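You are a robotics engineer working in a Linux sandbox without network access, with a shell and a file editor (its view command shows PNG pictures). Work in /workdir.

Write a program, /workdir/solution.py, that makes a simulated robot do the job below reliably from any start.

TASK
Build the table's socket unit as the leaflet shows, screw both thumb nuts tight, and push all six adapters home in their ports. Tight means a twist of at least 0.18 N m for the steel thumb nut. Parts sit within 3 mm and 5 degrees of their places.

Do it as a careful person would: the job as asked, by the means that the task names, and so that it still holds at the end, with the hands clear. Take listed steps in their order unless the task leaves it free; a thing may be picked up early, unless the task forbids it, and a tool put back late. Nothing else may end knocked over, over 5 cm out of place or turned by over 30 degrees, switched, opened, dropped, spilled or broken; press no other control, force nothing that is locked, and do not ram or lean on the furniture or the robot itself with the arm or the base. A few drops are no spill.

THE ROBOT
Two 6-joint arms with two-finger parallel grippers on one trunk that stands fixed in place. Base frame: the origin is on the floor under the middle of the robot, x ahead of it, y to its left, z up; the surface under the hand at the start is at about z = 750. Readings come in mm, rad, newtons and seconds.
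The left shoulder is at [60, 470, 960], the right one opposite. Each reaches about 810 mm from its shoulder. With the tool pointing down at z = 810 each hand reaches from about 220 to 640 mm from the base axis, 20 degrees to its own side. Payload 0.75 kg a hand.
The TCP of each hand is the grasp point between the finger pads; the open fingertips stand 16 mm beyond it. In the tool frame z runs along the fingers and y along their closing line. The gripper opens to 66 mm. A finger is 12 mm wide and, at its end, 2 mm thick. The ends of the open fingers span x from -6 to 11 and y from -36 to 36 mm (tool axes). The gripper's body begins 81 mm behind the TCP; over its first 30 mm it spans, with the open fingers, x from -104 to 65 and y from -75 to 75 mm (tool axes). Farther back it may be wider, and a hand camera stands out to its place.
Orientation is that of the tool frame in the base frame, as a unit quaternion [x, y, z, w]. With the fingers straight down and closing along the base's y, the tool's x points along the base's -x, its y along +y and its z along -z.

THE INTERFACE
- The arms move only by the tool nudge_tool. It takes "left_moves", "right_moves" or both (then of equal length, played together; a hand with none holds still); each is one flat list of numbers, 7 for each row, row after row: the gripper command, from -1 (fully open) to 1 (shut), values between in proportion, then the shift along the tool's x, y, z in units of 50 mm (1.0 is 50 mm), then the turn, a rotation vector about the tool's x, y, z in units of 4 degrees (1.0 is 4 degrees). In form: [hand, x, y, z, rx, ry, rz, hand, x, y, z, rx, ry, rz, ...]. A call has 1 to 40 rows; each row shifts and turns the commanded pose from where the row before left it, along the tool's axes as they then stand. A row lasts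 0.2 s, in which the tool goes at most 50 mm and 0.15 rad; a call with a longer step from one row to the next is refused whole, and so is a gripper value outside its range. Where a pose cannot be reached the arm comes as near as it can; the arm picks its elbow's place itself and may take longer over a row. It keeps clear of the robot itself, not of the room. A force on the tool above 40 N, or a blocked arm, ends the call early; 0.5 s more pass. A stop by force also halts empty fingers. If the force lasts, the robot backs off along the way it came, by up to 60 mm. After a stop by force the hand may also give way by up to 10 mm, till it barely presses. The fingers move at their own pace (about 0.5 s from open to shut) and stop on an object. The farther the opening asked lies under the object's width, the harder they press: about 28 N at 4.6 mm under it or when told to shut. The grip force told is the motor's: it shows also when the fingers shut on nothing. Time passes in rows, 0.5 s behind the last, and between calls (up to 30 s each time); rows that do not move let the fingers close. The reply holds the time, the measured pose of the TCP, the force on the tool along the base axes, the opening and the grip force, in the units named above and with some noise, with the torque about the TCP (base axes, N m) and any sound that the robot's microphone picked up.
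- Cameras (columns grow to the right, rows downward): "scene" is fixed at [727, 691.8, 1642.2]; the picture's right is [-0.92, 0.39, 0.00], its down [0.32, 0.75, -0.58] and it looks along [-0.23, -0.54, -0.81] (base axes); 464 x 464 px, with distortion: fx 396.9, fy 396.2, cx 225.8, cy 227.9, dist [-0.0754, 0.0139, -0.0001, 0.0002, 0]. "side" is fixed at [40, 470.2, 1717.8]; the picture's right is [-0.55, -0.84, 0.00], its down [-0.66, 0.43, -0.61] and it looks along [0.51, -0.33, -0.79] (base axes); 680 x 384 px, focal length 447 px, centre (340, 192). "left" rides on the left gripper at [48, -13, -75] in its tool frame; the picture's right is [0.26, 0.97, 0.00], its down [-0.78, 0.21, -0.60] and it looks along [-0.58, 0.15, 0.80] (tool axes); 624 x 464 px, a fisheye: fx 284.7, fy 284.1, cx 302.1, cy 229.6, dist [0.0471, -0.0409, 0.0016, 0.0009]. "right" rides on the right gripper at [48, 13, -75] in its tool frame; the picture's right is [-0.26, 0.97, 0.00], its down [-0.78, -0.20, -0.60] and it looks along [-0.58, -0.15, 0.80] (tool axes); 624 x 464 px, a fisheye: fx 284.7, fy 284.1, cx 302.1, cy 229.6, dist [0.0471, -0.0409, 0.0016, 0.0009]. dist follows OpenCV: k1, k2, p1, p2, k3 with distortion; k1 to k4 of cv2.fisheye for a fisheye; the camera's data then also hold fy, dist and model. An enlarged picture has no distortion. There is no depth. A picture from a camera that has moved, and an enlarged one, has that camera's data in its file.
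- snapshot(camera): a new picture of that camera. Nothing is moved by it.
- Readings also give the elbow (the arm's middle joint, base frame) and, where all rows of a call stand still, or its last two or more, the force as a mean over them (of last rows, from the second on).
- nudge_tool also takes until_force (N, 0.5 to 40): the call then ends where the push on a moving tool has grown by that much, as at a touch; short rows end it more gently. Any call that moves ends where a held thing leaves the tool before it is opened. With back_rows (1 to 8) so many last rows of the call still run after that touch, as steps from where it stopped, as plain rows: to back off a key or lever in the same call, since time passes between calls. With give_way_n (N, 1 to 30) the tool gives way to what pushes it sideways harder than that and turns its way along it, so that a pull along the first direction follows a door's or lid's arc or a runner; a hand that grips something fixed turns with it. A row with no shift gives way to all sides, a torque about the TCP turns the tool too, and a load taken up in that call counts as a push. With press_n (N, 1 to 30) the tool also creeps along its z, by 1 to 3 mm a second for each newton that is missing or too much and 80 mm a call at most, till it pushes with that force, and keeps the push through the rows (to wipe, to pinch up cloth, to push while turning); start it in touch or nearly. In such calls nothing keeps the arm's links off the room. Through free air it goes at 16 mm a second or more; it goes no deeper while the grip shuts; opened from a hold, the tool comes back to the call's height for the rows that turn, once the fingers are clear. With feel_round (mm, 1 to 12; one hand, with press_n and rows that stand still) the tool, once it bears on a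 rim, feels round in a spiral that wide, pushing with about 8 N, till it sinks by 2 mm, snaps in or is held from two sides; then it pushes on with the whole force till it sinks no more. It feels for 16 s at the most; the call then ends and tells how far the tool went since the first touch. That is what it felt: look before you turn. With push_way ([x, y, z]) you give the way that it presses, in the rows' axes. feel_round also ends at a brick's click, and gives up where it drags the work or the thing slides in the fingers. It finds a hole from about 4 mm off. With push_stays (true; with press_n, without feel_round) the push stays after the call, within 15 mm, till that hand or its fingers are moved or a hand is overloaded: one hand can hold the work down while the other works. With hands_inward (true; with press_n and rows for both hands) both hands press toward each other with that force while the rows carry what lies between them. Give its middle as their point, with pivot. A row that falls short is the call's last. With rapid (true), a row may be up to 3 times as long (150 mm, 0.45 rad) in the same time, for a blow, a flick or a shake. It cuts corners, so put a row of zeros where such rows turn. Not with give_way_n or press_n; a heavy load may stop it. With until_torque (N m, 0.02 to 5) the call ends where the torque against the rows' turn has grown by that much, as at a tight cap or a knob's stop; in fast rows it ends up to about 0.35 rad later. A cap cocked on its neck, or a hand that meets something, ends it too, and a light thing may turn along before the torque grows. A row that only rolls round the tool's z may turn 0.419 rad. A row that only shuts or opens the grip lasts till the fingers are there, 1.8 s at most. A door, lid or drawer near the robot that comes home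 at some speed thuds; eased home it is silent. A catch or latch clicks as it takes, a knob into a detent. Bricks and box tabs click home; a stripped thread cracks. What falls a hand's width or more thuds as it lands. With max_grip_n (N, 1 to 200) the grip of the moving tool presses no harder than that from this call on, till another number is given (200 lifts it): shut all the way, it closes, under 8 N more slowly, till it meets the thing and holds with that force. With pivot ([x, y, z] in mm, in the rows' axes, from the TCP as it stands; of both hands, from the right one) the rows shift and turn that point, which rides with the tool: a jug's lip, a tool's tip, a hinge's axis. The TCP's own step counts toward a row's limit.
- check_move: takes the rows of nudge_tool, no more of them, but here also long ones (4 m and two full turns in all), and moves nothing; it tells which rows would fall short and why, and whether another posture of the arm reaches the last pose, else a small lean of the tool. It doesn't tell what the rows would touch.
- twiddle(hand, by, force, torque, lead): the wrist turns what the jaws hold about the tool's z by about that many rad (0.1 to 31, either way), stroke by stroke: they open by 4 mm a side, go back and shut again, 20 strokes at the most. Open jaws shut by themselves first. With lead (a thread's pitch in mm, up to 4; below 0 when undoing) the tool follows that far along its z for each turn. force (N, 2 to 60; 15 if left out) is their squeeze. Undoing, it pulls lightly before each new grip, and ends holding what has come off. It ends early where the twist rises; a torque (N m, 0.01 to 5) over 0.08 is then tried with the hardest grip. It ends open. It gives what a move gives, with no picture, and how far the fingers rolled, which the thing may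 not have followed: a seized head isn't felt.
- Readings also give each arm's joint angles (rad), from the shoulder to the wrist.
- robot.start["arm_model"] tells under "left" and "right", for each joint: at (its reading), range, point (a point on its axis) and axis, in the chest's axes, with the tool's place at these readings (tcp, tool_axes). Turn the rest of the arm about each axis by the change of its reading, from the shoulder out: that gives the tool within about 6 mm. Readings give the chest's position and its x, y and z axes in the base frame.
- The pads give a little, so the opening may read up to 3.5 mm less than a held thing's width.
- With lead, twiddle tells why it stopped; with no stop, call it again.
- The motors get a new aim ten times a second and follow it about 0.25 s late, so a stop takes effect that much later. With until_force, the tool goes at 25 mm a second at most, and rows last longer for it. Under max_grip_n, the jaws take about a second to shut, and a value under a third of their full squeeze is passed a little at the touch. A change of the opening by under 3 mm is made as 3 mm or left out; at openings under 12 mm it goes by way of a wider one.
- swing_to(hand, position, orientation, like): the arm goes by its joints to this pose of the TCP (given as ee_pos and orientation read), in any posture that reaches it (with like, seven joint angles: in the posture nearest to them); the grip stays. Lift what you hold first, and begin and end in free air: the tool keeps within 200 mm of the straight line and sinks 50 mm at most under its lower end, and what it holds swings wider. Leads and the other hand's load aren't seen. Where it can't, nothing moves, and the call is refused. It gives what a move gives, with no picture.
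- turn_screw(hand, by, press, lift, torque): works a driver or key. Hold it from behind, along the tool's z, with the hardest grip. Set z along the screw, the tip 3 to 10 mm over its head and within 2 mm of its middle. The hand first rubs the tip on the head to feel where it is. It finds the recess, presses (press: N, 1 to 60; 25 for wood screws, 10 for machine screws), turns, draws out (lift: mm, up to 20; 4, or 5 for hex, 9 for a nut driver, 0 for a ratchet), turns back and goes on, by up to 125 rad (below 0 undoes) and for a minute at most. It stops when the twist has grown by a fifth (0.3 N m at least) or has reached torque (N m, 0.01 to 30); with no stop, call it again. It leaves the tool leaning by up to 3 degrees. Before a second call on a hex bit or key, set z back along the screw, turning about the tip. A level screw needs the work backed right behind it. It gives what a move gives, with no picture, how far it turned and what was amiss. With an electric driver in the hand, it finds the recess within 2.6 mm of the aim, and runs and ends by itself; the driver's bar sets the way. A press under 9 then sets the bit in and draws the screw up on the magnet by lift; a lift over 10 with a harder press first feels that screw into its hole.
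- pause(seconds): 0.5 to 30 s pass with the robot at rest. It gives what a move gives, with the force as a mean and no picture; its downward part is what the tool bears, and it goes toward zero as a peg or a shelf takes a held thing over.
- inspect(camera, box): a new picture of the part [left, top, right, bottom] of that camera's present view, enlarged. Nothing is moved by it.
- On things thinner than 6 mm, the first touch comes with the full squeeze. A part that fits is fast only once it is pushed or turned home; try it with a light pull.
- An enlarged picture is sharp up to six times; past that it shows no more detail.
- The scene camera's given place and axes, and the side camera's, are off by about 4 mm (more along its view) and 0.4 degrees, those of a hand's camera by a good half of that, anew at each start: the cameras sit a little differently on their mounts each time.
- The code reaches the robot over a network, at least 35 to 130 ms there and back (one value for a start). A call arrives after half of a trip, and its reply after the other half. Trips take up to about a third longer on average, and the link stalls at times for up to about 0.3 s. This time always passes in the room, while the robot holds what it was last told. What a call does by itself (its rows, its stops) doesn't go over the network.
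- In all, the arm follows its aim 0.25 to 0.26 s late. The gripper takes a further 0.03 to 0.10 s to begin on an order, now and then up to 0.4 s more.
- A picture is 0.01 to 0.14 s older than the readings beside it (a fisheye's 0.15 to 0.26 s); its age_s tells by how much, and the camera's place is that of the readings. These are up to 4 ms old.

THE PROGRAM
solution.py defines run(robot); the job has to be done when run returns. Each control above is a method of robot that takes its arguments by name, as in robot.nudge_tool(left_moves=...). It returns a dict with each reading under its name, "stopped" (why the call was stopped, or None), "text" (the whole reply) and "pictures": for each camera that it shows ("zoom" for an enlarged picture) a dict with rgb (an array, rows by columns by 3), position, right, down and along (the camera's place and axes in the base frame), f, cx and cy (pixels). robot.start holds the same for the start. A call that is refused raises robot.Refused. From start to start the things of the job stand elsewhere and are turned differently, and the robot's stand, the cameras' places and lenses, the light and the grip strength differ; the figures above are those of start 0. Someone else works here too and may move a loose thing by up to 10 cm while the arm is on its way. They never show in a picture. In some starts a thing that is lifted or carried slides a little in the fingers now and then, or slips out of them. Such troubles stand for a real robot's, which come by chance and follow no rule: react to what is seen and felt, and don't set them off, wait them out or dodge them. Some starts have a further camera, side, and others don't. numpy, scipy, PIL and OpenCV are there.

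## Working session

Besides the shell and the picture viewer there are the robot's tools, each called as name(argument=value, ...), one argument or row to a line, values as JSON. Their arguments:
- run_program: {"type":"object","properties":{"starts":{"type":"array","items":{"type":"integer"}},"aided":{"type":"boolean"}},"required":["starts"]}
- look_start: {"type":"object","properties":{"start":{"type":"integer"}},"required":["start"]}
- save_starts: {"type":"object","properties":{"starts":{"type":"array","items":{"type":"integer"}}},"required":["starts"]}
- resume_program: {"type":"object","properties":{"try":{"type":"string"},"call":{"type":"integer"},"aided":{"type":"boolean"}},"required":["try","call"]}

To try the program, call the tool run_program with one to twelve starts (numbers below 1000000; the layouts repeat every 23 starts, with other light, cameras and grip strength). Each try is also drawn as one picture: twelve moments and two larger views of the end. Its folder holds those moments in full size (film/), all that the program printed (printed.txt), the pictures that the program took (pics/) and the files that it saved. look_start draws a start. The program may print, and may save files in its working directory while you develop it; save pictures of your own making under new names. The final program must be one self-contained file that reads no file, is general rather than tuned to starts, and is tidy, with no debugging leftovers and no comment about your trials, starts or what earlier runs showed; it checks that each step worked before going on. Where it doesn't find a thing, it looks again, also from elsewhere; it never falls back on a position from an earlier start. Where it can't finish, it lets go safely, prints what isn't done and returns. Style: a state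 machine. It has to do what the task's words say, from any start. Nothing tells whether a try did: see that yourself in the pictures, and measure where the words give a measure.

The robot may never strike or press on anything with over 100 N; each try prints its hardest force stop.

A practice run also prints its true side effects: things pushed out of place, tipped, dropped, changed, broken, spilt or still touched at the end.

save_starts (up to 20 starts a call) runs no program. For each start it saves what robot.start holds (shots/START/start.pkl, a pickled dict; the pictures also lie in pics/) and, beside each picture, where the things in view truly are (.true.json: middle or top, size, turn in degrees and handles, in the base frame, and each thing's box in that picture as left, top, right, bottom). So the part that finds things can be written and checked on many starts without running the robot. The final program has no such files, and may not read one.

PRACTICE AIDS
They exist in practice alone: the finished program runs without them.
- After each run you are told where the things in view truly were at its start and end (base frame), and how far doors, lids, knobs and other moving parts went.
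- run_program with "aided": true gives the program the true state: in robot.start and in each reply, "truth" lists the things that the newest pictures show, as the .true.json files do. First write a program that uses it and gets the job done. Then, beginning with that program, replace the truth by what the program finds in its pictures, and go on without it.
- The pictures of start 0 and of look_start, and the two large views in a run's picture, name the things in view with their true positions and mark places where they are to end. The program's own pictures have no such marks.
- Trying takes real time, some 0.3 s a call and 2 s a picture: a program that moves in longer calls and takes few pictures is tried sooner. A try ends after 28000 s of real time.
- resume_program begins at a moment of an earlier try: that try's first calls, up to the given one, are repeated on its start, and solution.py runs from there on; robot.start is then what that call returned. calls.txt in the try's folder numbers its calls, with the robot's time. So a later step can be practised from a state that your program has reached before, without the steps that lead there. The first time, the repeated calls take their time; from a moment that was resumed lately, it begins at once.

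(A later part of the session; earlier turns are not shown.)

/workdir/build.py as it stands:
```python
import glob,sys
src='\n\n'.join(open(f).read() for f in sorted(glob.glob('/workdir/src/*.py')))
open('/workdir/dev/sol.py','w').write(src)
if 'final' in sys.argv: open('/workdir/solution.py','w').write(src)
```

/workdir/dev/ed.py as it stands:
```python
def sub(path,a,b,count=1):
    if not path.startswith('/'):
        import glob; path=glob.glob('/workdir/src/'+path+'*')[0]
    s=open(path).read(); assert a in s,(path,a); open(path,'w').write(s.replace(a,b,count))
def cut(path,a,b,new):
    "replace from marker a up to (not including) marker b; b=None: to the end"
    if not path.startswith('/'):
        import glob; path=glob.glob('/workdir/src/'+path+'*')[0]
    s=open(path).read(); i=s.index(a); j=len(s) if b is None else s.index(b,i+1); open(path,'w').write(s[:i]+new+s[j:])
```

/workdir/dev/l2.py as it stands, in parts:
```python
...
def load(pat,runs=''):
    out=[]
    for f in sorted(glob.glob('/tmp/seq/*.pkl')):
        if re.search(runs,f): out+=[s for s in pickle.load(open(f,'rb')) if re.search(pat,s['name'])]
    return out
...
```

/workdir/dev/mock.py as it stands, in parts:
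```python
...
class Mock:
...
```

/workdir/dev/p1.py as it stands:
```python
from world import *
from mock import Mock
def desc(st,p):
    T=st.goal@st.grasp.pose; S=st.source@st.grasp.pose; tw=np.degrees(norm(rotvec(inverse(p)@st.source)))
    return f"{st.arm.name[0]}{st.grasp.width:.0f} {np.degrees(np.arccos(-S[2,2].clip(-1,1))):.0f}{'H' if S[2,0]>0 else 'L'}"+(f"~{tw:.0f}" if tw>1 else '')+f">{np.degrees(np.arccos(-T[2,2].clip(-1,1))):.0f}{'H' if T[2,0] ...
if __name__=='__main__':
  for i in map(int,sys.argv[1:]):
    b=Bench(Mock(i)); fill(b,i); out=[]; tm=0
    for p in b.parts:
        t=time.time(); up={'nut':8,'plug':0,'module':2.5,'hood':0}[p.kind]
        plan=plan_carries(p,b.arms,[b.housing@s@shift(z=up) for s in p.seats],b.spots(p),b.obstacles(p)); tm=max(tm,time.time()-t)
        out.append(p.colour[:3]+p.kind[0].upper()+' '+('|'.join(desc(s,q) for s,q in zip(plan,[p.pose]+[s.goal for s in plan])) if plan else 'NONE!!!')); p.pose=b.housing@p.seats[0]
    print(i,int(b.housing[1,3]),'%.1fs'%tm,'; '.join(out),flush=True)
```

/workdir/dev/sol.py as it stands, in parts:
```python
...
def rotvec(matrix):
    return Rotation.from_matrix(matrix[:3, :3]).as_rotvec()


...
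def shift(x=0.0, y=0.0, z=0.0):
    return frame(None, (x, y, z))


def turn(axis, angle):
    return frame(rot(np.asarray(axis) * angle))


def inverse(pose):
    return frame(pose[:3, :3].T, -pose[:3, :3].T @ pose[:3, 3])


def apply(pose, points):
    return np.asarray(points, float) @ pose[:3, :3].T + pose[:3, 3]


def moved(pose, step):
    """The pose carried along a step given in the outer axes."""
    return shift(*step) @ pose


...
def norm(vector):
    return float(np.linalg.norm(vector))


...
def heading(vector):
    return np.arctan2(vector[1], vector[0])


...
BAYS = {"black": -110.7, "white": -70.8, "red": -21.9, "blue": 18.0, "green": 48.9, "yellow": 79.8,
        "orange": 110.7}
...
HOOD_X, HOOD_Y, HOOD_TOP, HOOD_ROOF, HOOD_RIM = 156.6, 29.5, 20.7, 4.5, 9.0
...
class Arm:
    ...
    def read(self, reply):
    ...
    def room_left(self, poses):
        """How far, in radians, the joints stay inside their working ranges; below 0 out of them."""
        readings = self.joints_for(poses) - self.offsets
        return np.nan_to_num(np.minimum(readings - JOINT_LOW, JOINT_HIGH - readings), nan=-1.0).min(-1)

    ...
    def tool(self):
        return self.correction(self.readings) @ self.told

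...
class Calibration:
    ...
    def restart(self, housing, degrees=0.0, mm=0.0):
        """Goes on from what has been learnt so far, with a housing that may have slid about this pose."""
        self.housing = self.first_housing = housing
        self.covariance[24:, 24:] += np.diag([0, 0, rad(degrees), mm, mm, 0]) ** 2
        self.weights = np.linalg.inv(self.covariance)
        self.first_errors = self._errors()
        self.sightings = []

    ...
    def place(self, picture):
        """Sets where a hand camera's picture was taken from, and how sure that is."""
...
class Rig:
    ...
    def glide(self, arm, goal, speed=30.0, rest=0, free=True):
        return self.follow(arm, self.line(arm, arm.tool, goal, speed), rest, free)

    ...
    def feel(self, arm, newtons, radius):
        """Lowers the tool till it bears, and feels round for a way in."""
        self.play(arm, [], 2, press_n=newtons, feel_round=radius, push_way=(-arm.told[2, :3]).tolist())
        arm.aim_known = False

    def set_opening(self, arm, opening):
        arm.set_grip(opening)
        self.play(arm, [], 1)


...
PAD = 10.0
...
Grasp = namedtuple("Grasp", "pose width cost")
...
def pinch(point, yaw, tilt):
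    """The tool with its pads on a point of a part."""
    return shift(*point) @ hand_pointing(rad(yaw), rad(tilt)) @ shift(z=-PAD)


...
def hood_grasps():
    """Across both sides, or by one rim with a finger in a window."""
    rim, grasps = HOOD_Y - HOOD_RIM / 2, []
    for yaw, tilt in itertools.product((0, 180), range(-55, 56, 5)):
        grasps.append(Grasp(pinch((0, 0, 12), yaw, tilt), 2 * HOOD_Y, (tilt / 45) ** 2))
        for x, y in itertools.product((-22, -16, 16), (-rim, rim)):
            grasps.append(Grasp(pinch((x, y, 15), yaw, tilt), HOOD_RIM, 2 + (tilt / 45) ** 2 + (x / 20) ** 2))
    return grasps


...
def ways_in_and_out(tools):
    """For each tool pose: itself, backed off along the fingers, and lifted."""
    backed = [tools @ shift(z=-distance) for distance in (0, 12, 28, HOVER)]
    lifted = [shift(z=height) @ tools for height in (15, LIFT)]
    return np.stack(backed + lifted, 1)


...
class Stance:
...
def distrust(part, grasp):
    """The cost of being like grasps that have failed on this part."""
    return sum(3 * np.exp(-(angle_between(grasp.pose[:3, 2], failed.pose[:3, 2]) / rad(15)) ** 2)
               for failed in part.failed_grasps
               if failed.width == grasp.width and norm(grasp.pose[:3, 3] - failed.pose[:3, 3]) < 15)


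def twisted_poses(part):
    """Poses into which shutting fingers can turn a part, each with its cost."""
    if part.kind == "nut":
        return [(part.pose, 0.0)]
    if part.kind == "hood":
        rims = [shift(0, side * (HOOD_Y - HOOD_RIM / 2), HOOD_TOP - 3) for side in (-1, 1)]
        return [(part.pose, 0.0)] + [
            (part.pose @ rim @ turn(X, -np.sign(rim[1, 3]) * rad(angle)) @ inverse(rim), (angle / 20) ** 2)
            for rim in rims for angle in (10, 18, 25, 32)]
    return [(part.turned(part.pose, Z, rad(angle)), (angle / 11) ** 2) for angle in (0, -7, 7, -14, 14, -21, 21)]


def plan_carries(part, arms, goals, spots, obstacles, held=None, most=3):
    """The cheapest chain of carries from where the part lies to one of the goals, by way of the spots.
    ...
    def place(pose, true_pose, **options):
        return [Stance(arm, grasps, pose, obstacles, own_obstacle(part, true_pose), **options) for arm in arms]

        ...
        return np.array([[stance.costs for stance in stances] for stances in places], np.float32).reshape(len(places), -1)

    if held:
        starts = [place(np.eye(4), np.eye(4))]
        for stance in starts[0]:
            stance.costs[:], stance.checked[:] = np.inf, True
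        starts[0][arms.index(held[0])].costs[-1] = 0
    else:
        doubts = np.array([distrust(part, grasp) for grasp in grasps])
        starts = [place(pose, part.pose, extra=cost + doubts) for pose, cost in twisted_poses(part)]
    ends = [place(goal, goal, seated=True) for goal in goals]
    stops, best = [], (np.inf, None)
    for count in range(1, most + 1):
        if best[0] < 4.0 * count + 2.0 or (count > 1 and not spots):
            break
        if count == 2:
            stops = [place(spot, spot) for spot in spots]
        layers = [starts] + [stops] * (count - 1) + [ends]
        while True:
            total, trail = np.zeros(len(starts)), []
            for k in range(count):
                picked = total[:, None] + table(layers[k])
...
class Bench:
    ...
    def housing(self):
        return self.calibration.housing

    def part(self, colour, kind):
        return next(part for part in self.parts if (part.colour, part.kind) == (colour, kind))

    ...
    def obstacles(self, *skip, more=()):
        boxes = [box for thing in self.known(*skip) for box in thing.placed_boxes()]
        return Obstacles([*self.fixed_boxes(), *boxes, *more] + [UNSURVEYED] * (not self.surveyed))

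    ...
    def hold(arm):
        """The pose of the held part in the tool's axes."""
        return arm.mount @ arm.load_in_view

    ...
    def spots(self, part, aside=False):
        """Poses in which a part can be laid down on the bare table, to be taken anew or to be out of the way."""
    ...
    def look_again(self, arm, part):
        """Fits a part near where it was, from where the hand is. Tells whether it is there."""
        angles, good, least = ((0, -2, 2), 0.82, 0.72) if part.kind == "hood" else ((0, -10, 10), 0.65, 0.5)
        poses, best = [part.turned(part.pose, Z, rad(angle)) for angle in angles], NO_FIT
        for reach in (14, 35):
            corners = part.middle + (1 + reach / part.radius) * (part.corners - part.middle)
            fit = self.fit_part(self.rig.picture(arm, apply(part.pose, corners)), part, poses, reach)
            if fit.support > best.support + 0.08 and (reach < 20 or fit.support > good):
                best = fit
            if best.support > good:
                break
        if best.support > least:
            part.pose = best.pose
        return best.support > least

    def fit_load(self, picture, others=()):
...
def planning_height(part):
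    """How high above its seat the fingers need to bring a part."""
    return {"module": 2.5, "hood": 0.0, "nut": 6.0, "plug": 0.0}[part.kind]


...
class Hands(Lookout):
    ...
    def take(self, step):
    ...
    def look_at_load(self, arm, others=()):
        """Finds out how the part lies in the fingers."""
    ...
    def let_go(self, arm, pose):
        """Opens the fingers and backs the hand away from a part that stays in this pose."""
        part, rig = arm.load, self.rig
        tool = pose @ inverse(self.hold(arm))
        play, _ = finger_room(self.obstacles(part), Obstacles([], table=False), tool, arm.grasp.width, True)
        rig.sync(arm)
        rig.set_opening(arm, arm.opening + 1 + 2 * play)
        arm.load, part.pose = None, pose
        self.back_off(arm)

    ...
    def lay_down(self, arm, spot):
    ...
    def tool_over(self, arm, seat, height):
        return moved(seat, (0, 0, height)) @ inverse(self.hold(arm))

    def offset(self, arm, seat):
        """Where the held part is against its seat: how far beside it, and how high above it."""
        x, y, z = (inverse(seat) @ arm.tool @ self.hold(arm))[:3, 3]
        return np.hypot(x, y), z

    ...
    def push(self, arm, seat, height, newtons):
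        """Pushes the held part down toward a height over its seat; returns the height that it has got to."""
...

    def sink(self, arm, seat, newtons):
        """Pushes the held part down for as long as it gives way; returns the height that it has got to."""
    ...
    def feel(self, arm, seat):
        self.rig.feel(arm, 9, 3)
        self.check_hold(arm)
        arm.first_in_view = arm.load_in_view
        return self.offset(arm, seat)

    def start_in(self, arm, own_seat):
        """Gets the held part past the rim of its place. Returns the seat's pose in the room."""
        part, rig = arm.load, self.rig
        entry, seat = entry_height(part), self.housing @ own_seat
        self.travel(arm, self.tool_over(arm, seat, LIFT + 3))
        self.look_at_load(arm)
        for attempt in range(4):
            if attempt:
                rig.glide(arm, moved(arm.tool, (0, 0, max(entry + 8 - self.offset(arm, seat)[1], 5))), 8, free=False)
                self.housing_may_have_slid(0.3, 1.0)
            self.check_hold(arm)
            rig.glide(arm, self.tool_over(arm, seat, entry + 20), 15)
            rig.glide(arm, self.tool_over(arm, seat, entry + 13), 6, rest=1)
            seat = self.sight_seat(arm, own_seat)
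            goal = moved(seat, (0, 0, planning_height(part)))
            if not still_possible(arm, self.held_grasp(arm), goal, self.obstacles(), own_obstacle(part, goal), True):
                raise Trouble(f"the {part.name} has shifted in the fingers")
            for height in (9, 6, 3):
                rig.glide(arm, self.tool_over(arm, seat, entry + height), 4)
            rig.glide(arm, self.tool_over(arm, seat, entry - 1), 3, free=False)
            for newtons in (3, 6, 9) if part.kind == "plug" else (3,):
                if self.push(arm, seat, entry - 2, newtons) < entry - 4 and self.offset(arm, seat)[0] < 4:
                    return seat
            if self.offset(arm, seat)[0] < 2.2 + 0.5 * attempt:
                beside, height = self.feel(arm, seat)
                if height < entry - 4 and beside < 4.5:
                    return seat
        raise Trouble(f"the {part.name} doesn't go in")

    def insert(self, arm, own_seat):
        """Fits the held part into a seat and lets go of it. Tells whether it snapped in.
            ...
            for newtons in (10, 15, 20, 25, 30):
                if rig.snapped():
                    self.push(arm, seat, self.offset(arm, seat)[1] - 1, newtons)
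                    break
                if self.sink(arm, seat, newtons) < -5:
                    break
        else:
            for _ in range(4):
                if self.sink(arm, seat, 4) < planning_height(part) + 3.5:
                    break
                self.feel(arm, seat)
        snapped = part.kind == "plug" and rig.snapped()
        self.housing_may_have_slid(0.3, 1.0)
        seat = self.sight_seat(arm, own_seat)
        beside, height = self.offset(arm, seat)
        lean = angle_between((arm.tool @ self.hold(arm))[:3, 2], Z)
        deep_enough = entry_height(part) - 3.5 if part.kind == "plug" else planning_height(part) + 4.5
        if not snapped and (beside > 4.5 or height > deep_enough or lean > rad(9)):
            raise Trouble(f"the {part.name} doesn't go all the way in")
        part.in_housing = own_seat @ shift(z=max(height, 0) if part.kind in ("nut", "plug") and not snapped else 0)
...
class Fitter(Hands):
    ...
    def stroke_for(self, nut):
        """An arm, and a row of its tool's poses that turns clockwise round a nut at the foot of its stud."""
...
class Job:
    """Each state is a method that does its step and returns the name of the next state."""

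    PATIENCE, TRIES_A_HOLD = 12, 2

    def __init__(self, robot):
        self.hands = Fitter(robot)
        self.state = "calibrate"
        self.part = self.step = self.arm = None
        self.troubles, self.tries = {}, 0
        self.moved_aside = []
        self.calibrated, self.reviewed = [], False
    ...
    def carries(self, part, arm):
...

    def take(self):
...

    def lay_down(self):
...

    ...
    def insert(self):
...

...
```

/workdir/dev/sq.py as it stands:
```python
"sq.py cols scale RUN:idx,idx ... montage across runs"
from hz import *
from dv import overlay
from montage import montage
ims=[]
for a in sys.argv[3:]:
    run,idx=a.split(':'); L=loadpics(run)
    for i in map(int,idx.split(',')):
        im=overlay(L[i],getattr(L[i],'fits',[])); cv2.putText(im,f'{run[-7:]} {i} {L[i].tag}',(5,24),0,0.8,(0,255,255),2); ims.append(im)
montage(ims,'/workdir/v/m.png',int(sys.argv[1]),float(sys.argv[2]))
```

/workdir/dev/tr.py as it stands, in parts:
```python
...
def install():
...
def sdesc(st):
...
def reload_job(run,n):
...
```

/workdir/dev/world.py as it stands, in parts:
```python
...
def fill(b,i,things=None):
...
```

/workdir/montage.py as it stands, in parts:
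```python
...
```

```bash
cd /workdir/dev; cat > /tmp/e5.py <<'EOF'
import sys; sys.path.insert(0,'/workdir/dev')
from ed import *
sub('60','''        doubts = np.array([distrust(part, grasp) for grasp in grasps])
        starts = [place(pose, part.pose, extra=cost + doubts) for pose, cost in twisted_poses(part)]
''','''        doubts = np.array([distrust(part, grasp) for grasp in grasps])
        pads, starts = np.array([apply(grasp.pose, (0, 0, PAD)) for grasp in grasps]), []
        for pose, cost in twisted_poses(part):
            about_pads = np.linalg.norm(apply(pose, pads) - apply(part.pose, pads), axis=1) < 4.2
            starts.append(place(pose, part.pose, extra=np.where(about_pads, cost + doubts, np.inf)))
''')
sub('70','''        if best.support > least:
            part.pose = best.pose
''','''        if best.support > least:
            spin = rotvec(inverse(part.pose) @ best.pose)[2] if part.kind == "nut" else 0.0
            part.pose = best.pose @ turn(Z, -spin)
''')
sub('80','''        self.rig.feel(arm, 9, 3)
''','''        self.rig.feel(arm, 3 if arm.load.kind == "module" else 9, 3)
''')
sub('80','''            for height in (9, 6, 3):
                rig.glide(arm, self.tool_over(arm, seat, entry + height), 4)
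            rig.glide(arm, self.tool_over(arm, seat, entry - 1), 3, free=False)
            for newtons in (3, 6, 9) if part.kind == "plug" else (3,):
                if self.push(arm, seat, entry - 2, newtons) < entry - 4 and self.offset(arm, seat)[0] < 4:''','''            aim = self.aim_for(arm, seat)
            for height in (9, 6, 3):
                rig.glide(arm, self.tool_over(arm, aim, entry + height), 4)
            rig.glide(arm, self.tool_over(arm, aim, entry - 1), 3, free=False)
            for newtons in (3, 6, 9) if part.kind == "plug" else (3,):
                if self.push(arm, aim, entry - 2, newtons) < entry - 4 and self.offset(arm, seat)[0] < 4:''')
sub('80','''    def start_in(self, arm, own_seat):''','''    def aim_for(self, arm, seat):
        """A module that is held by one end is aimed toward that end: on a rim at the other, it would swing in the fingers."""
        lever = apply(seat @ inverse(self.hold(arm)), (0, 0, PAD)) - seat[:3, 3]
        return moved(seat, np.clip(0.08 * lever, -1, 1) * (1, 1, 0)) if arm.load.kind == "module" else seat

    def start_in(self, arm, own_seat):''')
sub('80','''                if self.sink(arm, seat, 4) < planning_height(part) + 3.5:
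                    break
                self.feel(arm, seat)
''','''                if self.sink(arm, seat, 4) < planning_height(part) + 3.5 or self.feel(arm, seat)[0] > 4.5:
                    break
''')
sub('90','PATIENCE, TRIES_A_HOLD = 12, 2','PATIENCE, TRIES_A_HOLD = 20, 2')
EOF
python3 /tmp/e5.py; cd ..; python3 build.py; cd dev; cat pa.py; cat p2.py
```

```text
"put_away pose choice offline: pa.py run:ck ..."
from tr import *
import time
for a in sys.argv[1:]:
    run,n=a.split(':'); job=reload_job(run,int(n)); b=job.hands; arm=job.holder(); part=arm.load
    def ld(arm,pose):
        T=pose@inverse(b.hold(arm)); part.pose=pose
        print(a,part.name,arm.name,'pose',pose[:3,3].round(),'z-row',pose[2,:3].round(2),'slope %.0f'%np.degrees(np.arccos(-T[2,2])),'low %.1f'%apply(pose,part.corners)[:,2].min(),'hand gap %.1f'%b.obstacles().gaps(T,hand_balls(arm.opening))[0],'room %.2f'%arm.room_left(T))
    b.lay_down=ld; t=time.time(); b.put_away(arm); print('   %.1fs'%(time.time()-t))
"why no plan: p2.py run ck colour kind"
from tr import *
from p1 import desc
job=reload_job(sys.argv[1],int(sys.argv[2])); b=job.hands; p=b.part(sys.argv[3],sys.argv[4])
print('H',fp(b.housing)); print(p.name,fp(p.pose))
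for q in b.lying(): print('  ',q.name,q.pose[:3,3].round(),q.in_housing is not None,end=';')
ob=b.obstacles(p)
def show(tag,pose,seated=False,true=None):
    for a in b.arms:
        s=Stance(a,p.grasps,pose,ob,own_obstacle(p,pose if true is None else true),seated); n=np.isfinite(s.costs).sum(); ok=np.nonzero(np.isfinite(s.costs))[0]
        gaps=[finger_room(ob,s.own,s.tools[i],p.grasps[i].width,seated)[1] for i in ok]
        print(tag,a.name,n,[(p.grasps[i].width,round(np.degrees(np.arccos(-s.tools[i,2,2]))),round(g,1)) for i,g in zip(ok,gaps)][:12])
print()
for pose,c in twisted_poses(p): show('pick %.1f'%c,pose,true=p.pose)
for s in p.seats: show('seat',moved(b.housing@s,(0,0,planning_height(p))),True)
```

```bash
cd /workdir/dev; for r in ../runs/03[02]*; do echo -n "${r: -3} "; grep -h -E "^R shift|^trays" $r/log.txt | sed -E 's/odd.*//; s/trays.*housing//' | tr '\n' ' ' | tr -s ' '; echo; done; cat p1.py | head -40; cat p3.py
```

```text
100 R shift [ 1.9 -5.6 0.5] [517.9 -5.6 750. ] r[ 0.01 0. -90.33] 
101 R shift [-1.9 -6.7 0.4] [ 514.2 -107. 750. ] r[ 0.01 0. -90.31] 
102 R shift [ 3.1 -1.8 -0.2] [518.2 -2.9 750. ] r[ 0. 0. -90.09] 
103 R shift [ 3. -0.1 0.5] [518.6 -0. 750.1] r[ 0. -0. -90.11] 
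t92 R shift [-6.1 5.5 -0.6] [507.6 54.7 750. ] r[ -0.01 -0. -90.03] 
t93 R shift [ 4. 3.1 -0.8] [518.5 -97.5 750. ] r[ -0. 0. -89.91] 
t94 R shift [-0.6 -0.2 -0.8] [514.2 99.6 750. ] r[ 0. 0. -90.43] 
t95 R shift [ 0.8 1.5 -1.1] [516. 0.1 750. ] r[ 0. 0. -89.31] 
t96 R shift [-4.9 -4.3 -0.5] [ 560.5 -104.1 750. ] r[ -0. -0. -90.64] 
t97 R shift [ 4.3 -4.6 -0.8] [519.4 -4.8 750. ] r[ -0. 0. -90.44] 
t98 R shift [-3.4 -2.2 -0.3] [511.3 -1.7 750. ] r[ 0. 0. -90.17] 
t99 R shift [ 5.9 -1.5 -1.1] [520.4 -0.7 750. ] r[ -0. 0. -90.25] 
104 R shift [-2.4 1.6 -0.5] [512.4 101.7 750.1] r[ 0.01 0.01 -89.35] 
105 R shift [ 9.7 8.3 -0.3] [519.1 8.4 750. ] r[ 0. 0. -88.83] 
106 R shift [14.5 2.7 -0.3] [579.8 102.2 750. ] r[ 0. -0. -89.96] 
107 R shift [-6.3 -0. -0.4] [509.7 -49.6 750. ] r[ 0. -0. -90.12] 
108 R shift [5.1 0.5 0.7] [520. 0.1 750. ] r[ 0. 0. -89.74] 
109 R shift [-2.1 6.1 -1. ] [512.9 5.2 750. ] r[ -0.01 -0.01 -89.45] 
110 R shift [ 0.5 -1.2 -0.3] [515.4 -1.6 750. ] r[ -0. -0. -90.21] 
111 R shift [-0. 4.6 0.1] [514.9 4.8 750. ] r[ 0. -0.01 -89.63] 
112 R shift [-1.7 -1.1 -0.4] [514.7 -51. 750. ] r[ -0.01 -0. -90.72] 
113 R shift [ 4.7 2.6 -0.7] [518.7 2.6 750. ] r[ -0. -0. -89.83] 
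114 R shift [ 1.6 -0.4 -0.9] [516.8 -1. 750. ] r[ -0. -0. -90.51] 
122 R shift [ 5.9 -0.1 -0.3] [520.1 -0.2 750. ] r[ -0. 0. -90.15] 
from world import *
from mock import Mock
def desc(st,p):
    T=st.goal@st.grasp.pose; S=st.source@st.grasp.pose; tw=np.degrees(norm(rotvec(inverse(p)@st.source)))
    return f"{st.arm.name[0]}{st.grasp.width:.0f} {np.degrees(np.arccos(-S[2,2].clip(-1,1))):.0f}{'H' if S[2,0]>0 else 'L'}"+(f"~{tw:.0f}" if tw>1 else '')+f">{np.degrees(np.arccos(-T[2,2].clip(-1,1))):.0f}{'H' if T[2,0]>0 else 'L'}"
if __name__=='__main__':
  for i in map(int,sys.argv[1:]):
    b=Bench(Mock(i)); fill(b,i); out=[]; tm=0
    for p in b.parts:
        t=time.time(); up={'nut':8,'plug':0,'module':2.5,'hood':0}[p.kind]
        plan=plan_carries(p,b.arms,[b.housing@s@shift(z=up) for s in p.seats],b.spots(p),b.obstacles(p)); tm=max(tm,time.time()-t)
        out.append(p.colour[:3]+p.kind[0].upper()+' '+('|'.join(desc(s,q) for s,q in zip(plan,[p.pose]+[s.goal for s in plan])) if plan else 'NONE!!!')); p.pose=b.housing@p.seats[0]
    print(i,int(b.housing[1,3]),'%.1fs'%tm,'; '.join(out),flush=True)
"plan all remaining parts from a checkpoint: p3.py run:ck ..."
from tr import *
from p1 import desc
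for a in sys.argv[1:]:
    run,ck=a.split(':'); job=reload_job(run,int(ck)); b=job.hands; out=[]; tm=0
    for p in b.parts:
        if p.in_housing is None and p.pose is not None:
            job.part=p; t=time.time(); plan=job.carries(p,None); tm=max(tm,time.time()-t)
            out.append(p.colour[:3]+p.kind[0].upper()+' '+('|'.join(desc(s,q) for s,q in zip(plan,[p.pose]+[s.goal for s in plan])) if plan else 'NONE!!!'))
        p.pose=b.housing@p.seats[0]; p.in_housing=p.seats[0]
    print(a,b.housing[:2,3].round(),'%.1fs'%tm,'; '.join(out),flush=True)
```

```bash
cd /workdir/dev; cat > p4.py <<'EOF'
"plan whole layouts with a shifted stand: p4.py dx dy layouts..."
from tr import *
from mock import Mock
from p1 import desc
dx,dy=map(float,sys.argv[1:3])
for i in map(int,sys.argv[3:]):
    job=Job(Mock(i)); b=job.hands; fill(b,i); S=shift(dx,dy)
    b.calibration.restart(S@b.housing); b.fixtures=[(b.housing@p,l,h) for p,l,h in LEAFLET_BOXES]
    for p in b.parts+b.trays:
        if p.pose is not None: p.pose=S@p.pose
    out=[]
    for p in b.parts:
        job.part=p; plan=job.carries(p,None)
        if not plan: out.append(f'{p.name} NONE at {p.pose[:2,3].round()}')
        elif len(plan)>2 or p.kind=='hood': out.append(p.name+' '+'|'.join(desc(s,q) for s,q in zip(plan,[p.pose]+[s.goal for s in plan])))
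        p.pose=b.housing@p.seats[0]; p.in_housing=p.seats[0]
        if p.kind=='nut':
            try: arm,tools=b.stroke_for(p); t=np.degrees(np.arccos(-tools[0,2,2])); out+=[f'stroke {len(tools)} t{t:.0f}']*bool(t>12 or len(tools)<13)
            except Trouble as e: out.append(str(e))
    print(i,'; '.join(out),flush=True)
EOF
export OMP_NUM_THREADS=1; (python3 p4.py 15 0 $(seq 0 11) > /tmp/pa1.txt 2>&1 &) ; time python3 p4.py 15 0 $(seq 12 22) > /tmp/pa2.txt 2>&1; sleep 20; cat /tmp/pa1.txt /tmp/pa2.txt
```

```text
0 grey hood l9 31H~10>30H|l59 25L>25L
1 grey hood r9 30H~18>25H|r59 15H>15H; stroke 9 t20
2 grey hood l9 22H~10>20H|l59 15H>15H; stroke 9 t20
3 grey hood r9 32L~25>20L|r59 35L>35L
4 grey hood NONE at [684. -75.]; stroke 7 t30
5 grey hood NONE at [633.   0.]
6 grey hood NONE at [630.   0.]
7 grey hood l9 39L~18>35L|l59 35L>35L
8 grey hood l9 35H~18>30H|l59 35L>35L
9 grey hood r9 31H~10>30H|r59 15H>15H; stroke 9 t20
10 grey hood NONE at [638.  10.]
11 grey hood NONE at [638.   6.]
12 grey hood l9 22H~10>20H|l59 15H>15H; stroke 9 t20
13 grey hood l9 35H~18>30H|l59 35L>35L
14 grey hood l9 35H~18>30H|l59 30L>30L; stroke 7 t30
15 grey hood r9 21L~18>10L|r59 20H>20H
16 grey hood NONE at [630.   0.]
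17 grey hood l9 32H~25>20H|l59 35L>35L
18 grey hood l9 35H~18>30H|l59 35L>35L
19 grey hood NONE at [630.   0.]
20 grey hood r9 27L~25>10L|r59 20H>20H
21 grey hood NONE at [628.   5.]
22 grey hood NONE at [630.   0.]
real	3m48.347s
user	3m43.739s
sys	0m0.223s
```

```bash
cd /workdir/dev; cat > p5.py <<'EOF'
from tr import *
from mock import Mock
from p1 import desc
def setup(i,dx,dy):
    job=Job(Mock(i)); b=job.hands; fill(b,i); S=shift(dx,dy)
    b.calibration.restart(S@b.housing); b.fixtures=[(b.housing@p,l,h) for p,l,h in LEAFLET_BOXES]
    for p in b.parts+b.trays:
        if p.pose is not None: p.pose=S@p.pose
    for p in b.parts[:7]: p.pose=b.housing@p.seats[0]; p.in_housing=p.seats[0]
    job.part=b.parts[7]; return job,b,job.part
if __name__=='__main__':
  for i in range(23):
    job,b,p=setup(i,0,0); print(i,'housing',b.housing[:2,3],'hood',p.pose[:2,3],round(np.degrees(heading(p.pose[:3,0]))),end=' | ')
EOF
python3 p5.py
```

```text
0 housing [515.  50.] hood [610.  58.] -88 | 1 housing [ 515. -100.] hood [616. -76.] -89 | 2 housing [515. 100.] hood [613. 101.] -88 | 3 housing [515.   0.] hood [612. -12.] -88 | 4 housing [ 565. -100.] hood [669. -75.] -89 | 5 housing [515.   0.] hood [618.   0.] -89 | 6 housing [515.   0.] hood [615.   0.] -90 | 7 housing [515.   0.] hood [610.  -1.] -91 | 8 housing [515.   0.] hood [616.  11.] -88 | 9 housing [ 515. -100.] hood [ 615. -100.] -90 | 10 housing [515.   0.] hood [623.  10.] -90 | 11 housing [515.   0.] hood [623.   6.] -90 | 12 housing [515. 100.] hood [617. 101.] -86 | 13 housing [515.   0.] hood [608.   5.] -89 | 14 housing [565. 100.] hood [665. 100.] -90 | 15 housing [515. -50.] hood [607. -64.] -90 | 16 housing [515.   0.] hood [615.   0.] -90 | 17 housing [515.   0.] hood [621.  13.] -90 | 18 housing [515.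   0.] hood [621.  30.] -89 | 19 housing [515.   0.] hood [615.   0.] -90 | 20 housing [515. -50.] hood [625. -51.] -88 | 21 housing [515.   0.] hood [613.   5.] -89 | 22 housing [515.   0.] hood [615.   0.] -90 | 
```

```bash
cd /workdir; ls runs/032_start111/ck | head -3; cat > solution.py <<'EOF'
import sys; sys.path.insert(0,'/workdir/dev')
from tr import *
@logged
def run(robot):
    n=int(sorted(os.listdir('/workdir/runs/032_start111/ck'))[0][:4])
    job=reload_job('032_start111',n); spy=Spy(robot,n); G['job']=job; G['spy']=job.hands.rig.robot=spy; install(); b=job.hands; p=job.part=b.part('grey','hood')
    rim=HOOD_Y-HOOD_RIM/2
    for x in (-55,49,-82,80):
        p.grasps=[Grasp(pinch((x,y,15),yaw,tilt),HOOD_RIM,(tilt/45)**2) for y in(-rim,rim) for yaw in(0,180) for tilt in range(-55,56,5)]
        steps=plan_carries(p,b.arms,[p.pose]+b.spots(p),[],b.obstacles(p))
        if not steps: print('no plan',x); continue
        job.state='take'; print('X',x,sdesc(steps[0])); arm=steps[0].arm; old=p.pose
        try:
            b.take(steps[0]); print('pose',fp(inverse(old)@arm.tool@b.hold(arm)))
            for k in range(2):
                b.rig.glide(arm,moved(arm.tool,(0,0,25)),25); b.rig.glide(arm,moved(arm.tool,(0,0,-20)),25,rest=3); b.look_at_load(arm); print('pose',fp(inverse(old)@arm.tool@b.hold(arm)))
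            for pose in [old]+[old@shift(0,y,17)@turn(X,-np.sign(y)*rad(a))@shift(0,-y,-17) for a in (10,18,25) for y in [apply(arm.grasp.pose,(0,0,PAD))[1]]]:
                if arm.room_left(ways_in_and_out((pose@inverse(b.hold(arm)))[None])).min()>0: break
            b.lay_down(arm,pose); p.pose=old; b.look_again(arm,p)
        except (Trouble,Blocked) as e: print('TROUBLE',e); break
EOF
```

```text
0088.pkl
0098.pkl
0120.pkl
```

resume_program(
  try="032_start111",
  call=88,
  aided=true,
)

```text
start 111: the program ran to its end; ended at 186 s after 29 calls; force stops 0; side effects: su hood is still touched; picture: runs/035_start111/film.png
truly, at the start (base frame, mm): switch module middle [389.0, 162.0, 772.0], turned -97.0 degrees; mains module middle [420.0, 345.0, 776.0], turned -90.0 degrees; mains module middle [696.0, 310.0, 771.0], turned -67.0 degrees; data module middle [600.0, 360.0, 776.0], turned -90.0 degrees; video module middle [568.0, 416.0, 771.0], turned 92.0 degrees; network module middle [510.0, 350.0, 776.0], turned -90.0 degrees; audio module middle [600.0, 305.0, 776.0], turned -90.0 degrees; socket hood middle [615.0, 0.0, 760.0], turned -90.0 degrees; charger middle [689.0, -288.0, 761.0], turned -171.0 degrees; charger middle [390.0, 28.0, 761.0], turned -137.0 degrees; memory stick middle [500.0, -255.0, 790.0], turned -90.0 degrees; video receiver middle [555.0, -345.0, 795.0], turned -90.0 degrees; network adapter middle [605.0, -345.0, 788.0], turned -90.0 degrees; audio receiver middle [555.0, -255.0, 786.0], turned -90.0 degrees; steel thumb nut middle [700.0, -405.0, 758.0], turned 155.0 degrees; steel thumb nut middle [420.0, -340.0, 766.0], turned -90.0 degrees
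truly, at the end (base frame, mm): switch module middle [389.0, 162.0, 772.0], turned -97.0 degrees; mains module middle [420.0, 345.0, 776.0], turned -90.0 degrees; mains module middle [696.0, 310.0, 771.0], turned -67.0 degrees; data module middle [600.0, 360.0, 776.0], turned -90.0 degrees; video module middle [568.0, 416.0, 771.0], turned 92.0 degrees; network module middle [510.0, 350.0, 776.0], turned -90.0 degrees; audio module middle [600.0, 305.0, 776.0], turned -90.0 degrees; socket hood middle [355.0, -392.0, 1042.0], turned -14.0 degrees; charger middle [689.0, -288.0, 761.0], turned -171.0 degrees; charger middle [390.0, 28.0, 761.0], turned -137.0 degrees; memory stick middle [500.0, -255.0, 790.0], turned -90.0 degrees; video receiver middle [555.0, -345.0, 795.0], turned -90.0 degrees; network adapter middle [605.0, -345.0, 788.0], turned -90.0 degrees; audio receiver middle [555.0, -255.0, 786.0], turned -90.0 degrees; steel thumb nut middle [700.0, -405.0, 758.0], turned 155.0 degrees; steel thumb nut middle [420.0, -340.0, 766.0], turned -90.0 degrees
```

```bash
cd /workdir/dev; python3 lg.py 035
```

```text
== 035_start111
no plan -55
X 49 right w9 27H~18>20H to [270 -100]
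152.7 #0 grey hood sup 0.93 n 574 moved [1.2 1.2 1.0] [-0.2 0.3 -0.3] T[615 0 760] y-90 t0
156.8 crept [0.5 -0.4 -0.9] [-0.2 0.1 -0.2]
157.8 shut 8.6 25.5
160.5 #1 load sup 0.94 n 502 change [-0.7 1.1 -1.9] r[-2.2 0 -1.1] w 8.6 T[617 -1 808] y-90 t20
pose [0.8 5.4 49.8] r[19.8 -0.8 0.2]
163.6 #2 load sup 0.95 n 496 change [0 0 0] r[0.0 -0.0 0.0] w 8.6 T[613 -2 804] y-90 t20
pose [2 2.1 45.9] r[18.9 -1.2 0.4]
166.8 #3 load sup 0.95 n 494 change [0 0 0] r[0.0 -0.0 0.0] w 8.6 T[614 -1 806] y-90 t19
pose [1.4 2.1 48.3] r[18.8 -1.2 0.4]
168.1 #4 load sup 0.95 n 496 change [0 0 0] r[0.0 -0.0 0.0] w 8.6 T[615 1 813] y-90 t19
172.1 press 4 at [620 6 760] F [-4 -3 8]
176.8 #5 grey hood sup 0.63 n 594 moved [-5.7 -14.2 13.1] [-3.5 -3.3 -2.7] T[605 -18 797] y-94 t14
176.8 #6 grey hood sup 0.67 n 563 moved [-6.0 -7.8 16.7] [-1.2 -2.3 -2.2] T[605 -18 797] y-94 t14
X -82 left w9 19H~18>5H to [270 100]
185.5 #7 grey hood sup 0.39 n 431 moved [-24.9 2.5 7.6] [-0.5 -0.4 0] T[390 28 761] y-137 t90
185.5 #8 grey hood sup 0.42 n 382 moved [-34.8 -29.4 3.6] [-0.5 1.1 0] T[390 28 761] y-137 t90
TROUBLE the grey hood isn't where it was
real 49 s
```

```bash
cd /workdir/dev; python3 sq.py 3 0.6 035:0,4,5; python3 - <<'EOF'
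import pickle
for n,name,kw,r in pickle.load(open('/workdir/runs/035_start111/log.pkl','rb')):
    if name in('nudge_tool','swing_to') and n>102: print(n,name,r['time_s'],r['right_ee_pos'],r['right_width'],r['right_grasp_force'],r['right_wrist_force'],kw.get('right_moves',[0])[0])
EOF
```

```text
104 nudge_tool 168.1 [588.5, -51.6, 814.7] 8.6 24.6 [-17.8, -13.2, -0.2] 1.0
106 nudge_tool 170.0 [588.8, -52.8, 780.9] 8.6 25.3 [1.7, 1.9, 4.2] 1.0
107 nudge_tool 172.1 [590.0, -51.9, 771.5] 8.6 24.9 [-1.2, -1.2, 9.0] 1.0
108 swing_to 172.9 [590.0, -51.9, 772.6] 8.6 25.2 [-10.3, -7.9, -2.1] 0
109 nudge_tool 173.9 [590.0, -52.2, 771.7] 10.5 1.2 [-9.5, -6.6, -1.8] 0.6181818181818182
110 nudge_tool 175.3 [583.5, -58.2, 789.7] 11.3 1.6 [24.9, 18.4, -6.7] 0.6181818181818182
111 nudge_tool 176.8 [574.6, -67.8, 820.5] 11.3 1.1 [21.0, 16.1, -6.2] 0.6181818181818182
114 nudge_tool 181.9 [350.7, -415.3, 1104.4] 11.3 2.6 [8.9, 2.3, 2.6] 0.6181818181818182
115 nudge_tool 185.5 [349.3, -415.8, 1104.2] 11.3 2.7 [8.6, 1.1, 3.1] 0
```

View /workdir/v/m.png

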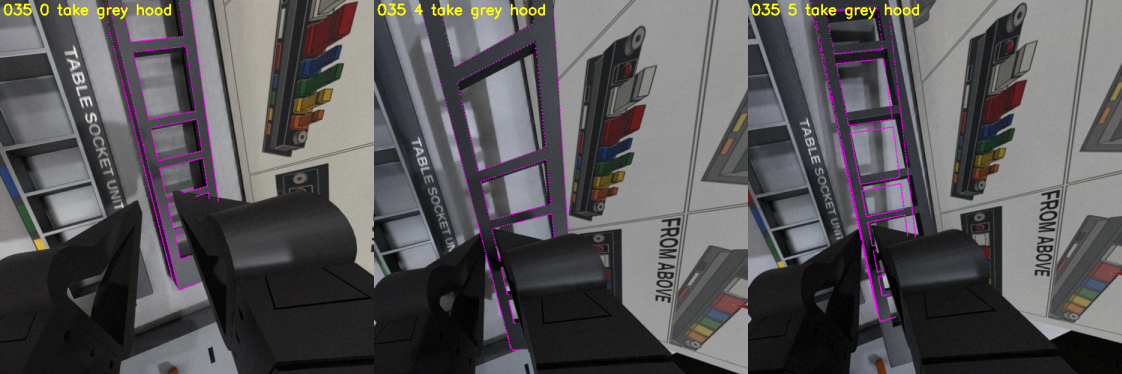

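```bash
cd /workdir/dev; python3 - <<'EOF'
from ed import *
sub('80','''        rig.set_opening(arm, arm.opening + 1 + 2 * play)
''','''        rig.set_opening(arm, arm.opening + 1 + 2 * (max(play, 6.0) if part.kind == "hood" else play))
''')
s=open('/workdir/solution.py').read()
i=s.index('            for pose in [old]+'); j=s.index('        except (Trouble')
s=s[:i]+"            b.lay_down(arm,steps[0].goal); print(b.look_again(arm,p))\n"+s[j:]
s=s.replace('(-55,49,-82,80)','(80,-80,110)').replace('[p.pose]+b.spots(p)','b.spots(p)')
open('/workdir/solution.py','w').write(s)
EOF
cd ..; python3 build.py
```

```text
(no output)
```

resume_program(
  try="032_start111",
  call=88,
  aided=true,
)

```text
start 111: the program ran to its end; ended at 246 s after 73 calls; force stops 0; side effects: none; picture: runs/036_start111/film.png
truly, at the start (base frame, mm): switch module middle [389.0, 162.0, 772.0], turned -97.0 degrees; mains module middle [420.0, 345.0, 776.0], turned -90.0 degrees; mains module middle [696.0, 310.0, 771.0], turned -67.0 degrees; data module middle [600.0, 360.0, 776.0], turned -90.0 degrees; video module middle [568.0, 416.0, 771.0], turned 92.0 degrees; network module middle [510.0, 350.0, 776.0], turned -90.0 degrees; audio module middle [600.0, 305.0, 776.0], turned -90.0 degrees; socket hood middle [615.0, 0.0, 760.0], turned -90.0 degrees; charger middle [689.0, -288.0, 761.0], turned -171.0 degrees; charger middle [390.0, 28.0, 761.0], turned -137.0 degrees; memory stick middle [500.0, -255.0, 790.0], turned -90.0 degrees; video receiver middle [555.0, -345.0, 795.0], turned -90.0 degrees; network adapter middle [605.0, -345.0, 788.0], turned -90.0 degrees; audio receiver middle [555.0, -255.0, 786.0], turned -90.0 degrees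; steel thumb nut middle [700.0, -405.0, 758.0], turned 155.0 degrees; steel thumb nut middle [420.0, -340.0, 766.0], turned -90.0 degrees
truly, at the end (base frame, mm): switch module middle [389.0, 162.0, 772.0], turned -97.0 degrees; mains module middle [420.0, 345.0, 776.0], turned -90.0 degrees; mains module middle [696.0, 310.0, 771.0], turned -67.0 degrees; data module middle [600.0, 360.0, 776.0], turned -90.0 degrees; video module middle [568.0, 416.0, 771.0], turned 92.0 degrees; network module middle [510.0, 350.0, 776.0], turned -90.0 degrees; audio module middle [600.0, 305.0, 776.0], turned -90.0 degrees; socket hood middle [270.0, -102.0, 760.0], turned 90.0 degrees; charger middle [689.0, -288.0, 761.0], turned -171.0 degrees; charger middle [390.0, 28.0, 761.0], turned -137.0 degrees; memory stick middle [500.0, -255.0, 790.0], turned -90.0 degrees; video receiver middle [555.0, -345.0, 795.0], turned -90.0 degrees; network adapter middle [605.0, -345.0, 788.0], turned -90.0 degrees; audio receiver middle [555.0, -255.0, 786.0], turned -90.0 degrees; steel thumb nut middle [700.0, -405.0, 758.0], turned 155.0 degrees; steel thumb nut middle [420.0, -340.0, 766.0], turned -90.0 degrees
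```

```bash
cd /workdir/dev; python3 lg.py 036 -crept
```

```text
== 036_start111
X 80 right w9 20H~18>10H to [270 -100]
151.3 #0 grey hood sup 0.92 n 521 moved [0.1 0.7 1.2] [-0.4 0.2 0] T[615 0 760] y-90 t0
156.1 shut 8.6 25.5
158.9 #1 load sup 0.93 n 429 change [-0.2 1 -0.9] r[-1.3 -0.2 -0.6] w 8.6 T[617 0 809] y-90 t20
pose [0.3 5.4 50.4] r[19.0 -1.0 0.5]
162.2 #2 load sup 0.93 n 437 change [0 0 -0.1] r[0.0 -0.0 -0.0] w 8.6 T[613 -4 800] y-89 t19
pose [4.4 1.8 41.1] r[18.2 -2.0 0.8]
165.5 #3 load sup 0.93 n 435 change [0 0 0] r[0.0 0 -0.0] w 8.6 T[616 -3 805] y-90 t20
pose [4.1 5 46.9] r[18.5 -2.3 0.4]
174.4 #4 load sup 0.94 n 434 change [-0.1 -0.1 0.6] r[-0.5 0.2 -0.0] w 8.6 T[272 -101 809] y90 t1
178.5 press 4 at [269 -101 749] F [-6 -13 13]
183.6 #5 grey hood sup 0.94 n 449 moved [0.5 0.9 -0.9] [0.1 0.5 -0.2] T[270 -103 760] y89 t0
True
X -80 right w9 10H>10H to [270 -100]
186.9 #6 grey hood sup 0.95 n 389 moved [0.5 0.0 0.8] [-0.1 -0.2 -0.1] T[270 -103 760] y89 t0
191.8 shut 8.6 24.7
194.5 #7 load sup 0.94 n 374 change [0 0.9 0.1] r[0.5 -0.2 0.1] w 8.6 T[270 -102 807] y89 t0
pose [1.4 -0.2 47.9] r[-0.7 -0.1 -0.1]
197.8 #8 load sup 0.94 n 376 change [0.1 0 -0.1] r[-0.0 -0.1 0.0] w 8.6 T[271 -103 813] y89 t0
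pose [0.4 -1 54.1] r[-1.0 -0.3 -0.6]
201 #9 load sup 0.94 n 378 change [0 0 0] r[-0.0 0.0 0.0] w 8.6 T[270 -104 818] y89 t0
pose [-0.5 0.3 59.5] r[-0.9 -0.4 -0.3]
202.3 #10 load sup 0.95 n 379 change [0 0 0.1] r[-0.0 0.1 0.0] w 8.6 T[271 -103 804] y89 t0
206.1 press 4 at [270 -101 750] F [-2 -3 17]
211.7 #11 grey hood sup 0.95 n 335 moved [1.7 1.2 -0.2] [0 0.3 -0.5] T[270 -104 760] y89 t0
True
X 110 left w9 11L~10>5L to [270 -100]
221.5 #12 grey hood sup 0.89 n 401 moved [0.0 -0.4 -1.2] [0.3 0.3 0] T[270 -104 760] y89 t0
226.6 shut 8.6 25
229.3 #13 load sup 0.87 n 193 change [0.7 -0.9 -2.5] r[-1.9 -0.0 -0.0] w 8.6 T[273 -101 807] y89 t12
pose [3.2 -3.2 46.1] r[-11.4 -0.7 0.4]
232.4 #14 load sup 0.89 n 192 change [0 0.1 0.6] r[-0.8 0.0 0.1] w 8.6 T[273 -98 806] y89 t12
pose [5.8 -2.6 45.5] r[-12.2 -1.4 0.1]
235.6 #15 load sup 0.87 n 194 change [0 0 0.3] r[-0.3 0.0 0.0] w 8.6 T[272 -99 807] y89 t12
pose [5.4 -2.3 46.6] r[-12.5 -1.4 -0.0]
237.4 #16 load sup 0.90 n 185 change [0 0 0.1] r[0 0.0 0.0] w 8.6 T[270 -103 805] y89 t0
241.3 press 4 at [269 -99 750] F [-5 10 14]
245.8 #17 grey hood sup 0.89 n 341 moved [1.0 0.3 -0.2] [0.5 0 0.2] T[270 -102 760] y90 t0
True
real 112 s
```

```bash
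cd /workdir/dev; python3 - <<'EOF'
from ed import *
sub('55','''        for x, y in itertools.product((-22, -16, 16), (-rim, rim)):
            grasps.append(Grasp(pinch((x, y, 15), yaw, tilt), HOOD_RIM, 2 + (tilt / 45) ** 2 + (x / 20) ** 2))''','''        for x, y in itertools.product((BAYS[colour] for colour in ("white", "red", "blue", "green", "yellow")), (-rim, rim)):
            grasps.append(Grasp(pinch((x, y, 15), yaw, tilt), HOOD_RIM, 2.5 + (tilt / 45) ** 2 + (x / 60) ** 2))''')
sub('60','for angle in (10, 18, 25, 32)]','for angle in (10, 18, 25)]')
EOF
cd ..; python3 build.py; cd dev; cat > p6.py <<'EOF'
from p5 import *
import time
for dx in map(float,sys.argv[1:]):
  out=[]
  for i in (0,1,2,3,4,5,7,8,10,14,15,17,18,20):
    job,b,p=setup(i,dx,0); t=time.time(); plan=job.carries(p,None)
    out.append(f'{i}:'+('|'.join(desc(s,q)+f'@{apply(s.grasp.pose,(0,0,PAD))[0]:.0f}' for s,q in zip(plan,[p.pose]+[s.goal for s in plan])) if plan else 'NONE')+' %.0fs'%(time.time()-t))
  print(dx,'; '.join(out))
EOF
export OMP_NUM_THREADS=1; python3 p6.py 20 > /tmp/a.txt & python3 p6.py 0; wait; cat /tmp/a.txt
```

```text
0.0 0:l9 22H~10>20H@-22|l59 20H>20H@0 4s; 1:r9 31H~10>30H@-22|r59 10H>10H@0 7s; 2:l9 18H~10>15H@-22|l59 10H>10H@0 3s; 3:l9 27H~10>25H@-71|l59 30L>30L@0 4s; 4:r9 21H~18>10H@80|r59 20H>20H@0 3s; 5:l9 27H~10>25H@-71|l59 30L>30L@0 4s; 7:l9 27H~10>25H@-71|l59 30L>30L@0 4s; 8:l9 22H~10>20H@-71|l59 30L>30L@0 4s; 10:l9 27H~10>25H@-71|r59 30L>30L@0 4s; 14:l9 22H~10>20H@-71|l59 25L>25L@0 2s; 15:r9 31H~10>30H@-22|r59 20H>20H@0 6s; 17:l9 22H~10>20H@-71|l59 30L>30L@0 4s; 18:l9 22H~10>20H@-71|l59 30L>30L@0 3s; 20:r9 18L~18>0L@80|r59 20H>20H@0 6s
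20.0 0:l9 22H~10>20H@-71|l59 25L>25L@0 3s; 1:r9 18L~18>0L@80|r59 15H>15H@0 6s; 2:l9 22H~10>20H@-22|l59 15H>15H@0 3s; 3:l9 27H~18>20H@-71|l59 35L>35L@0 4s; 4:r9 27H~25>10H@80|r59 30L>30L@0 2s; 5:l9 30H~18>25H@-71|l59 35L>35L@0 3s; 7:l9 27L~18>20L@-71|l59 35L>35L@0 4s; 8:l9 31H~10>30H@-71|r59 35L>35L@0 3s; 10:l9 27L~18>20L@-71|l59 35L>35L@0 3s; 14:l9 27L~18>20L@-71|l59 30L>30L@0 2s; 15:r9 18L~18>0L@80|r59 25H>25H@0 6s; 17:l9 27L~18>20L@-71|l59 35L>35L@0 2s; 18:l9 27H~10>25H@-71|l59 35L>35L@0 2s; 20:r9 21H~18>10H@80|r59 25H>25H@0 5s
```

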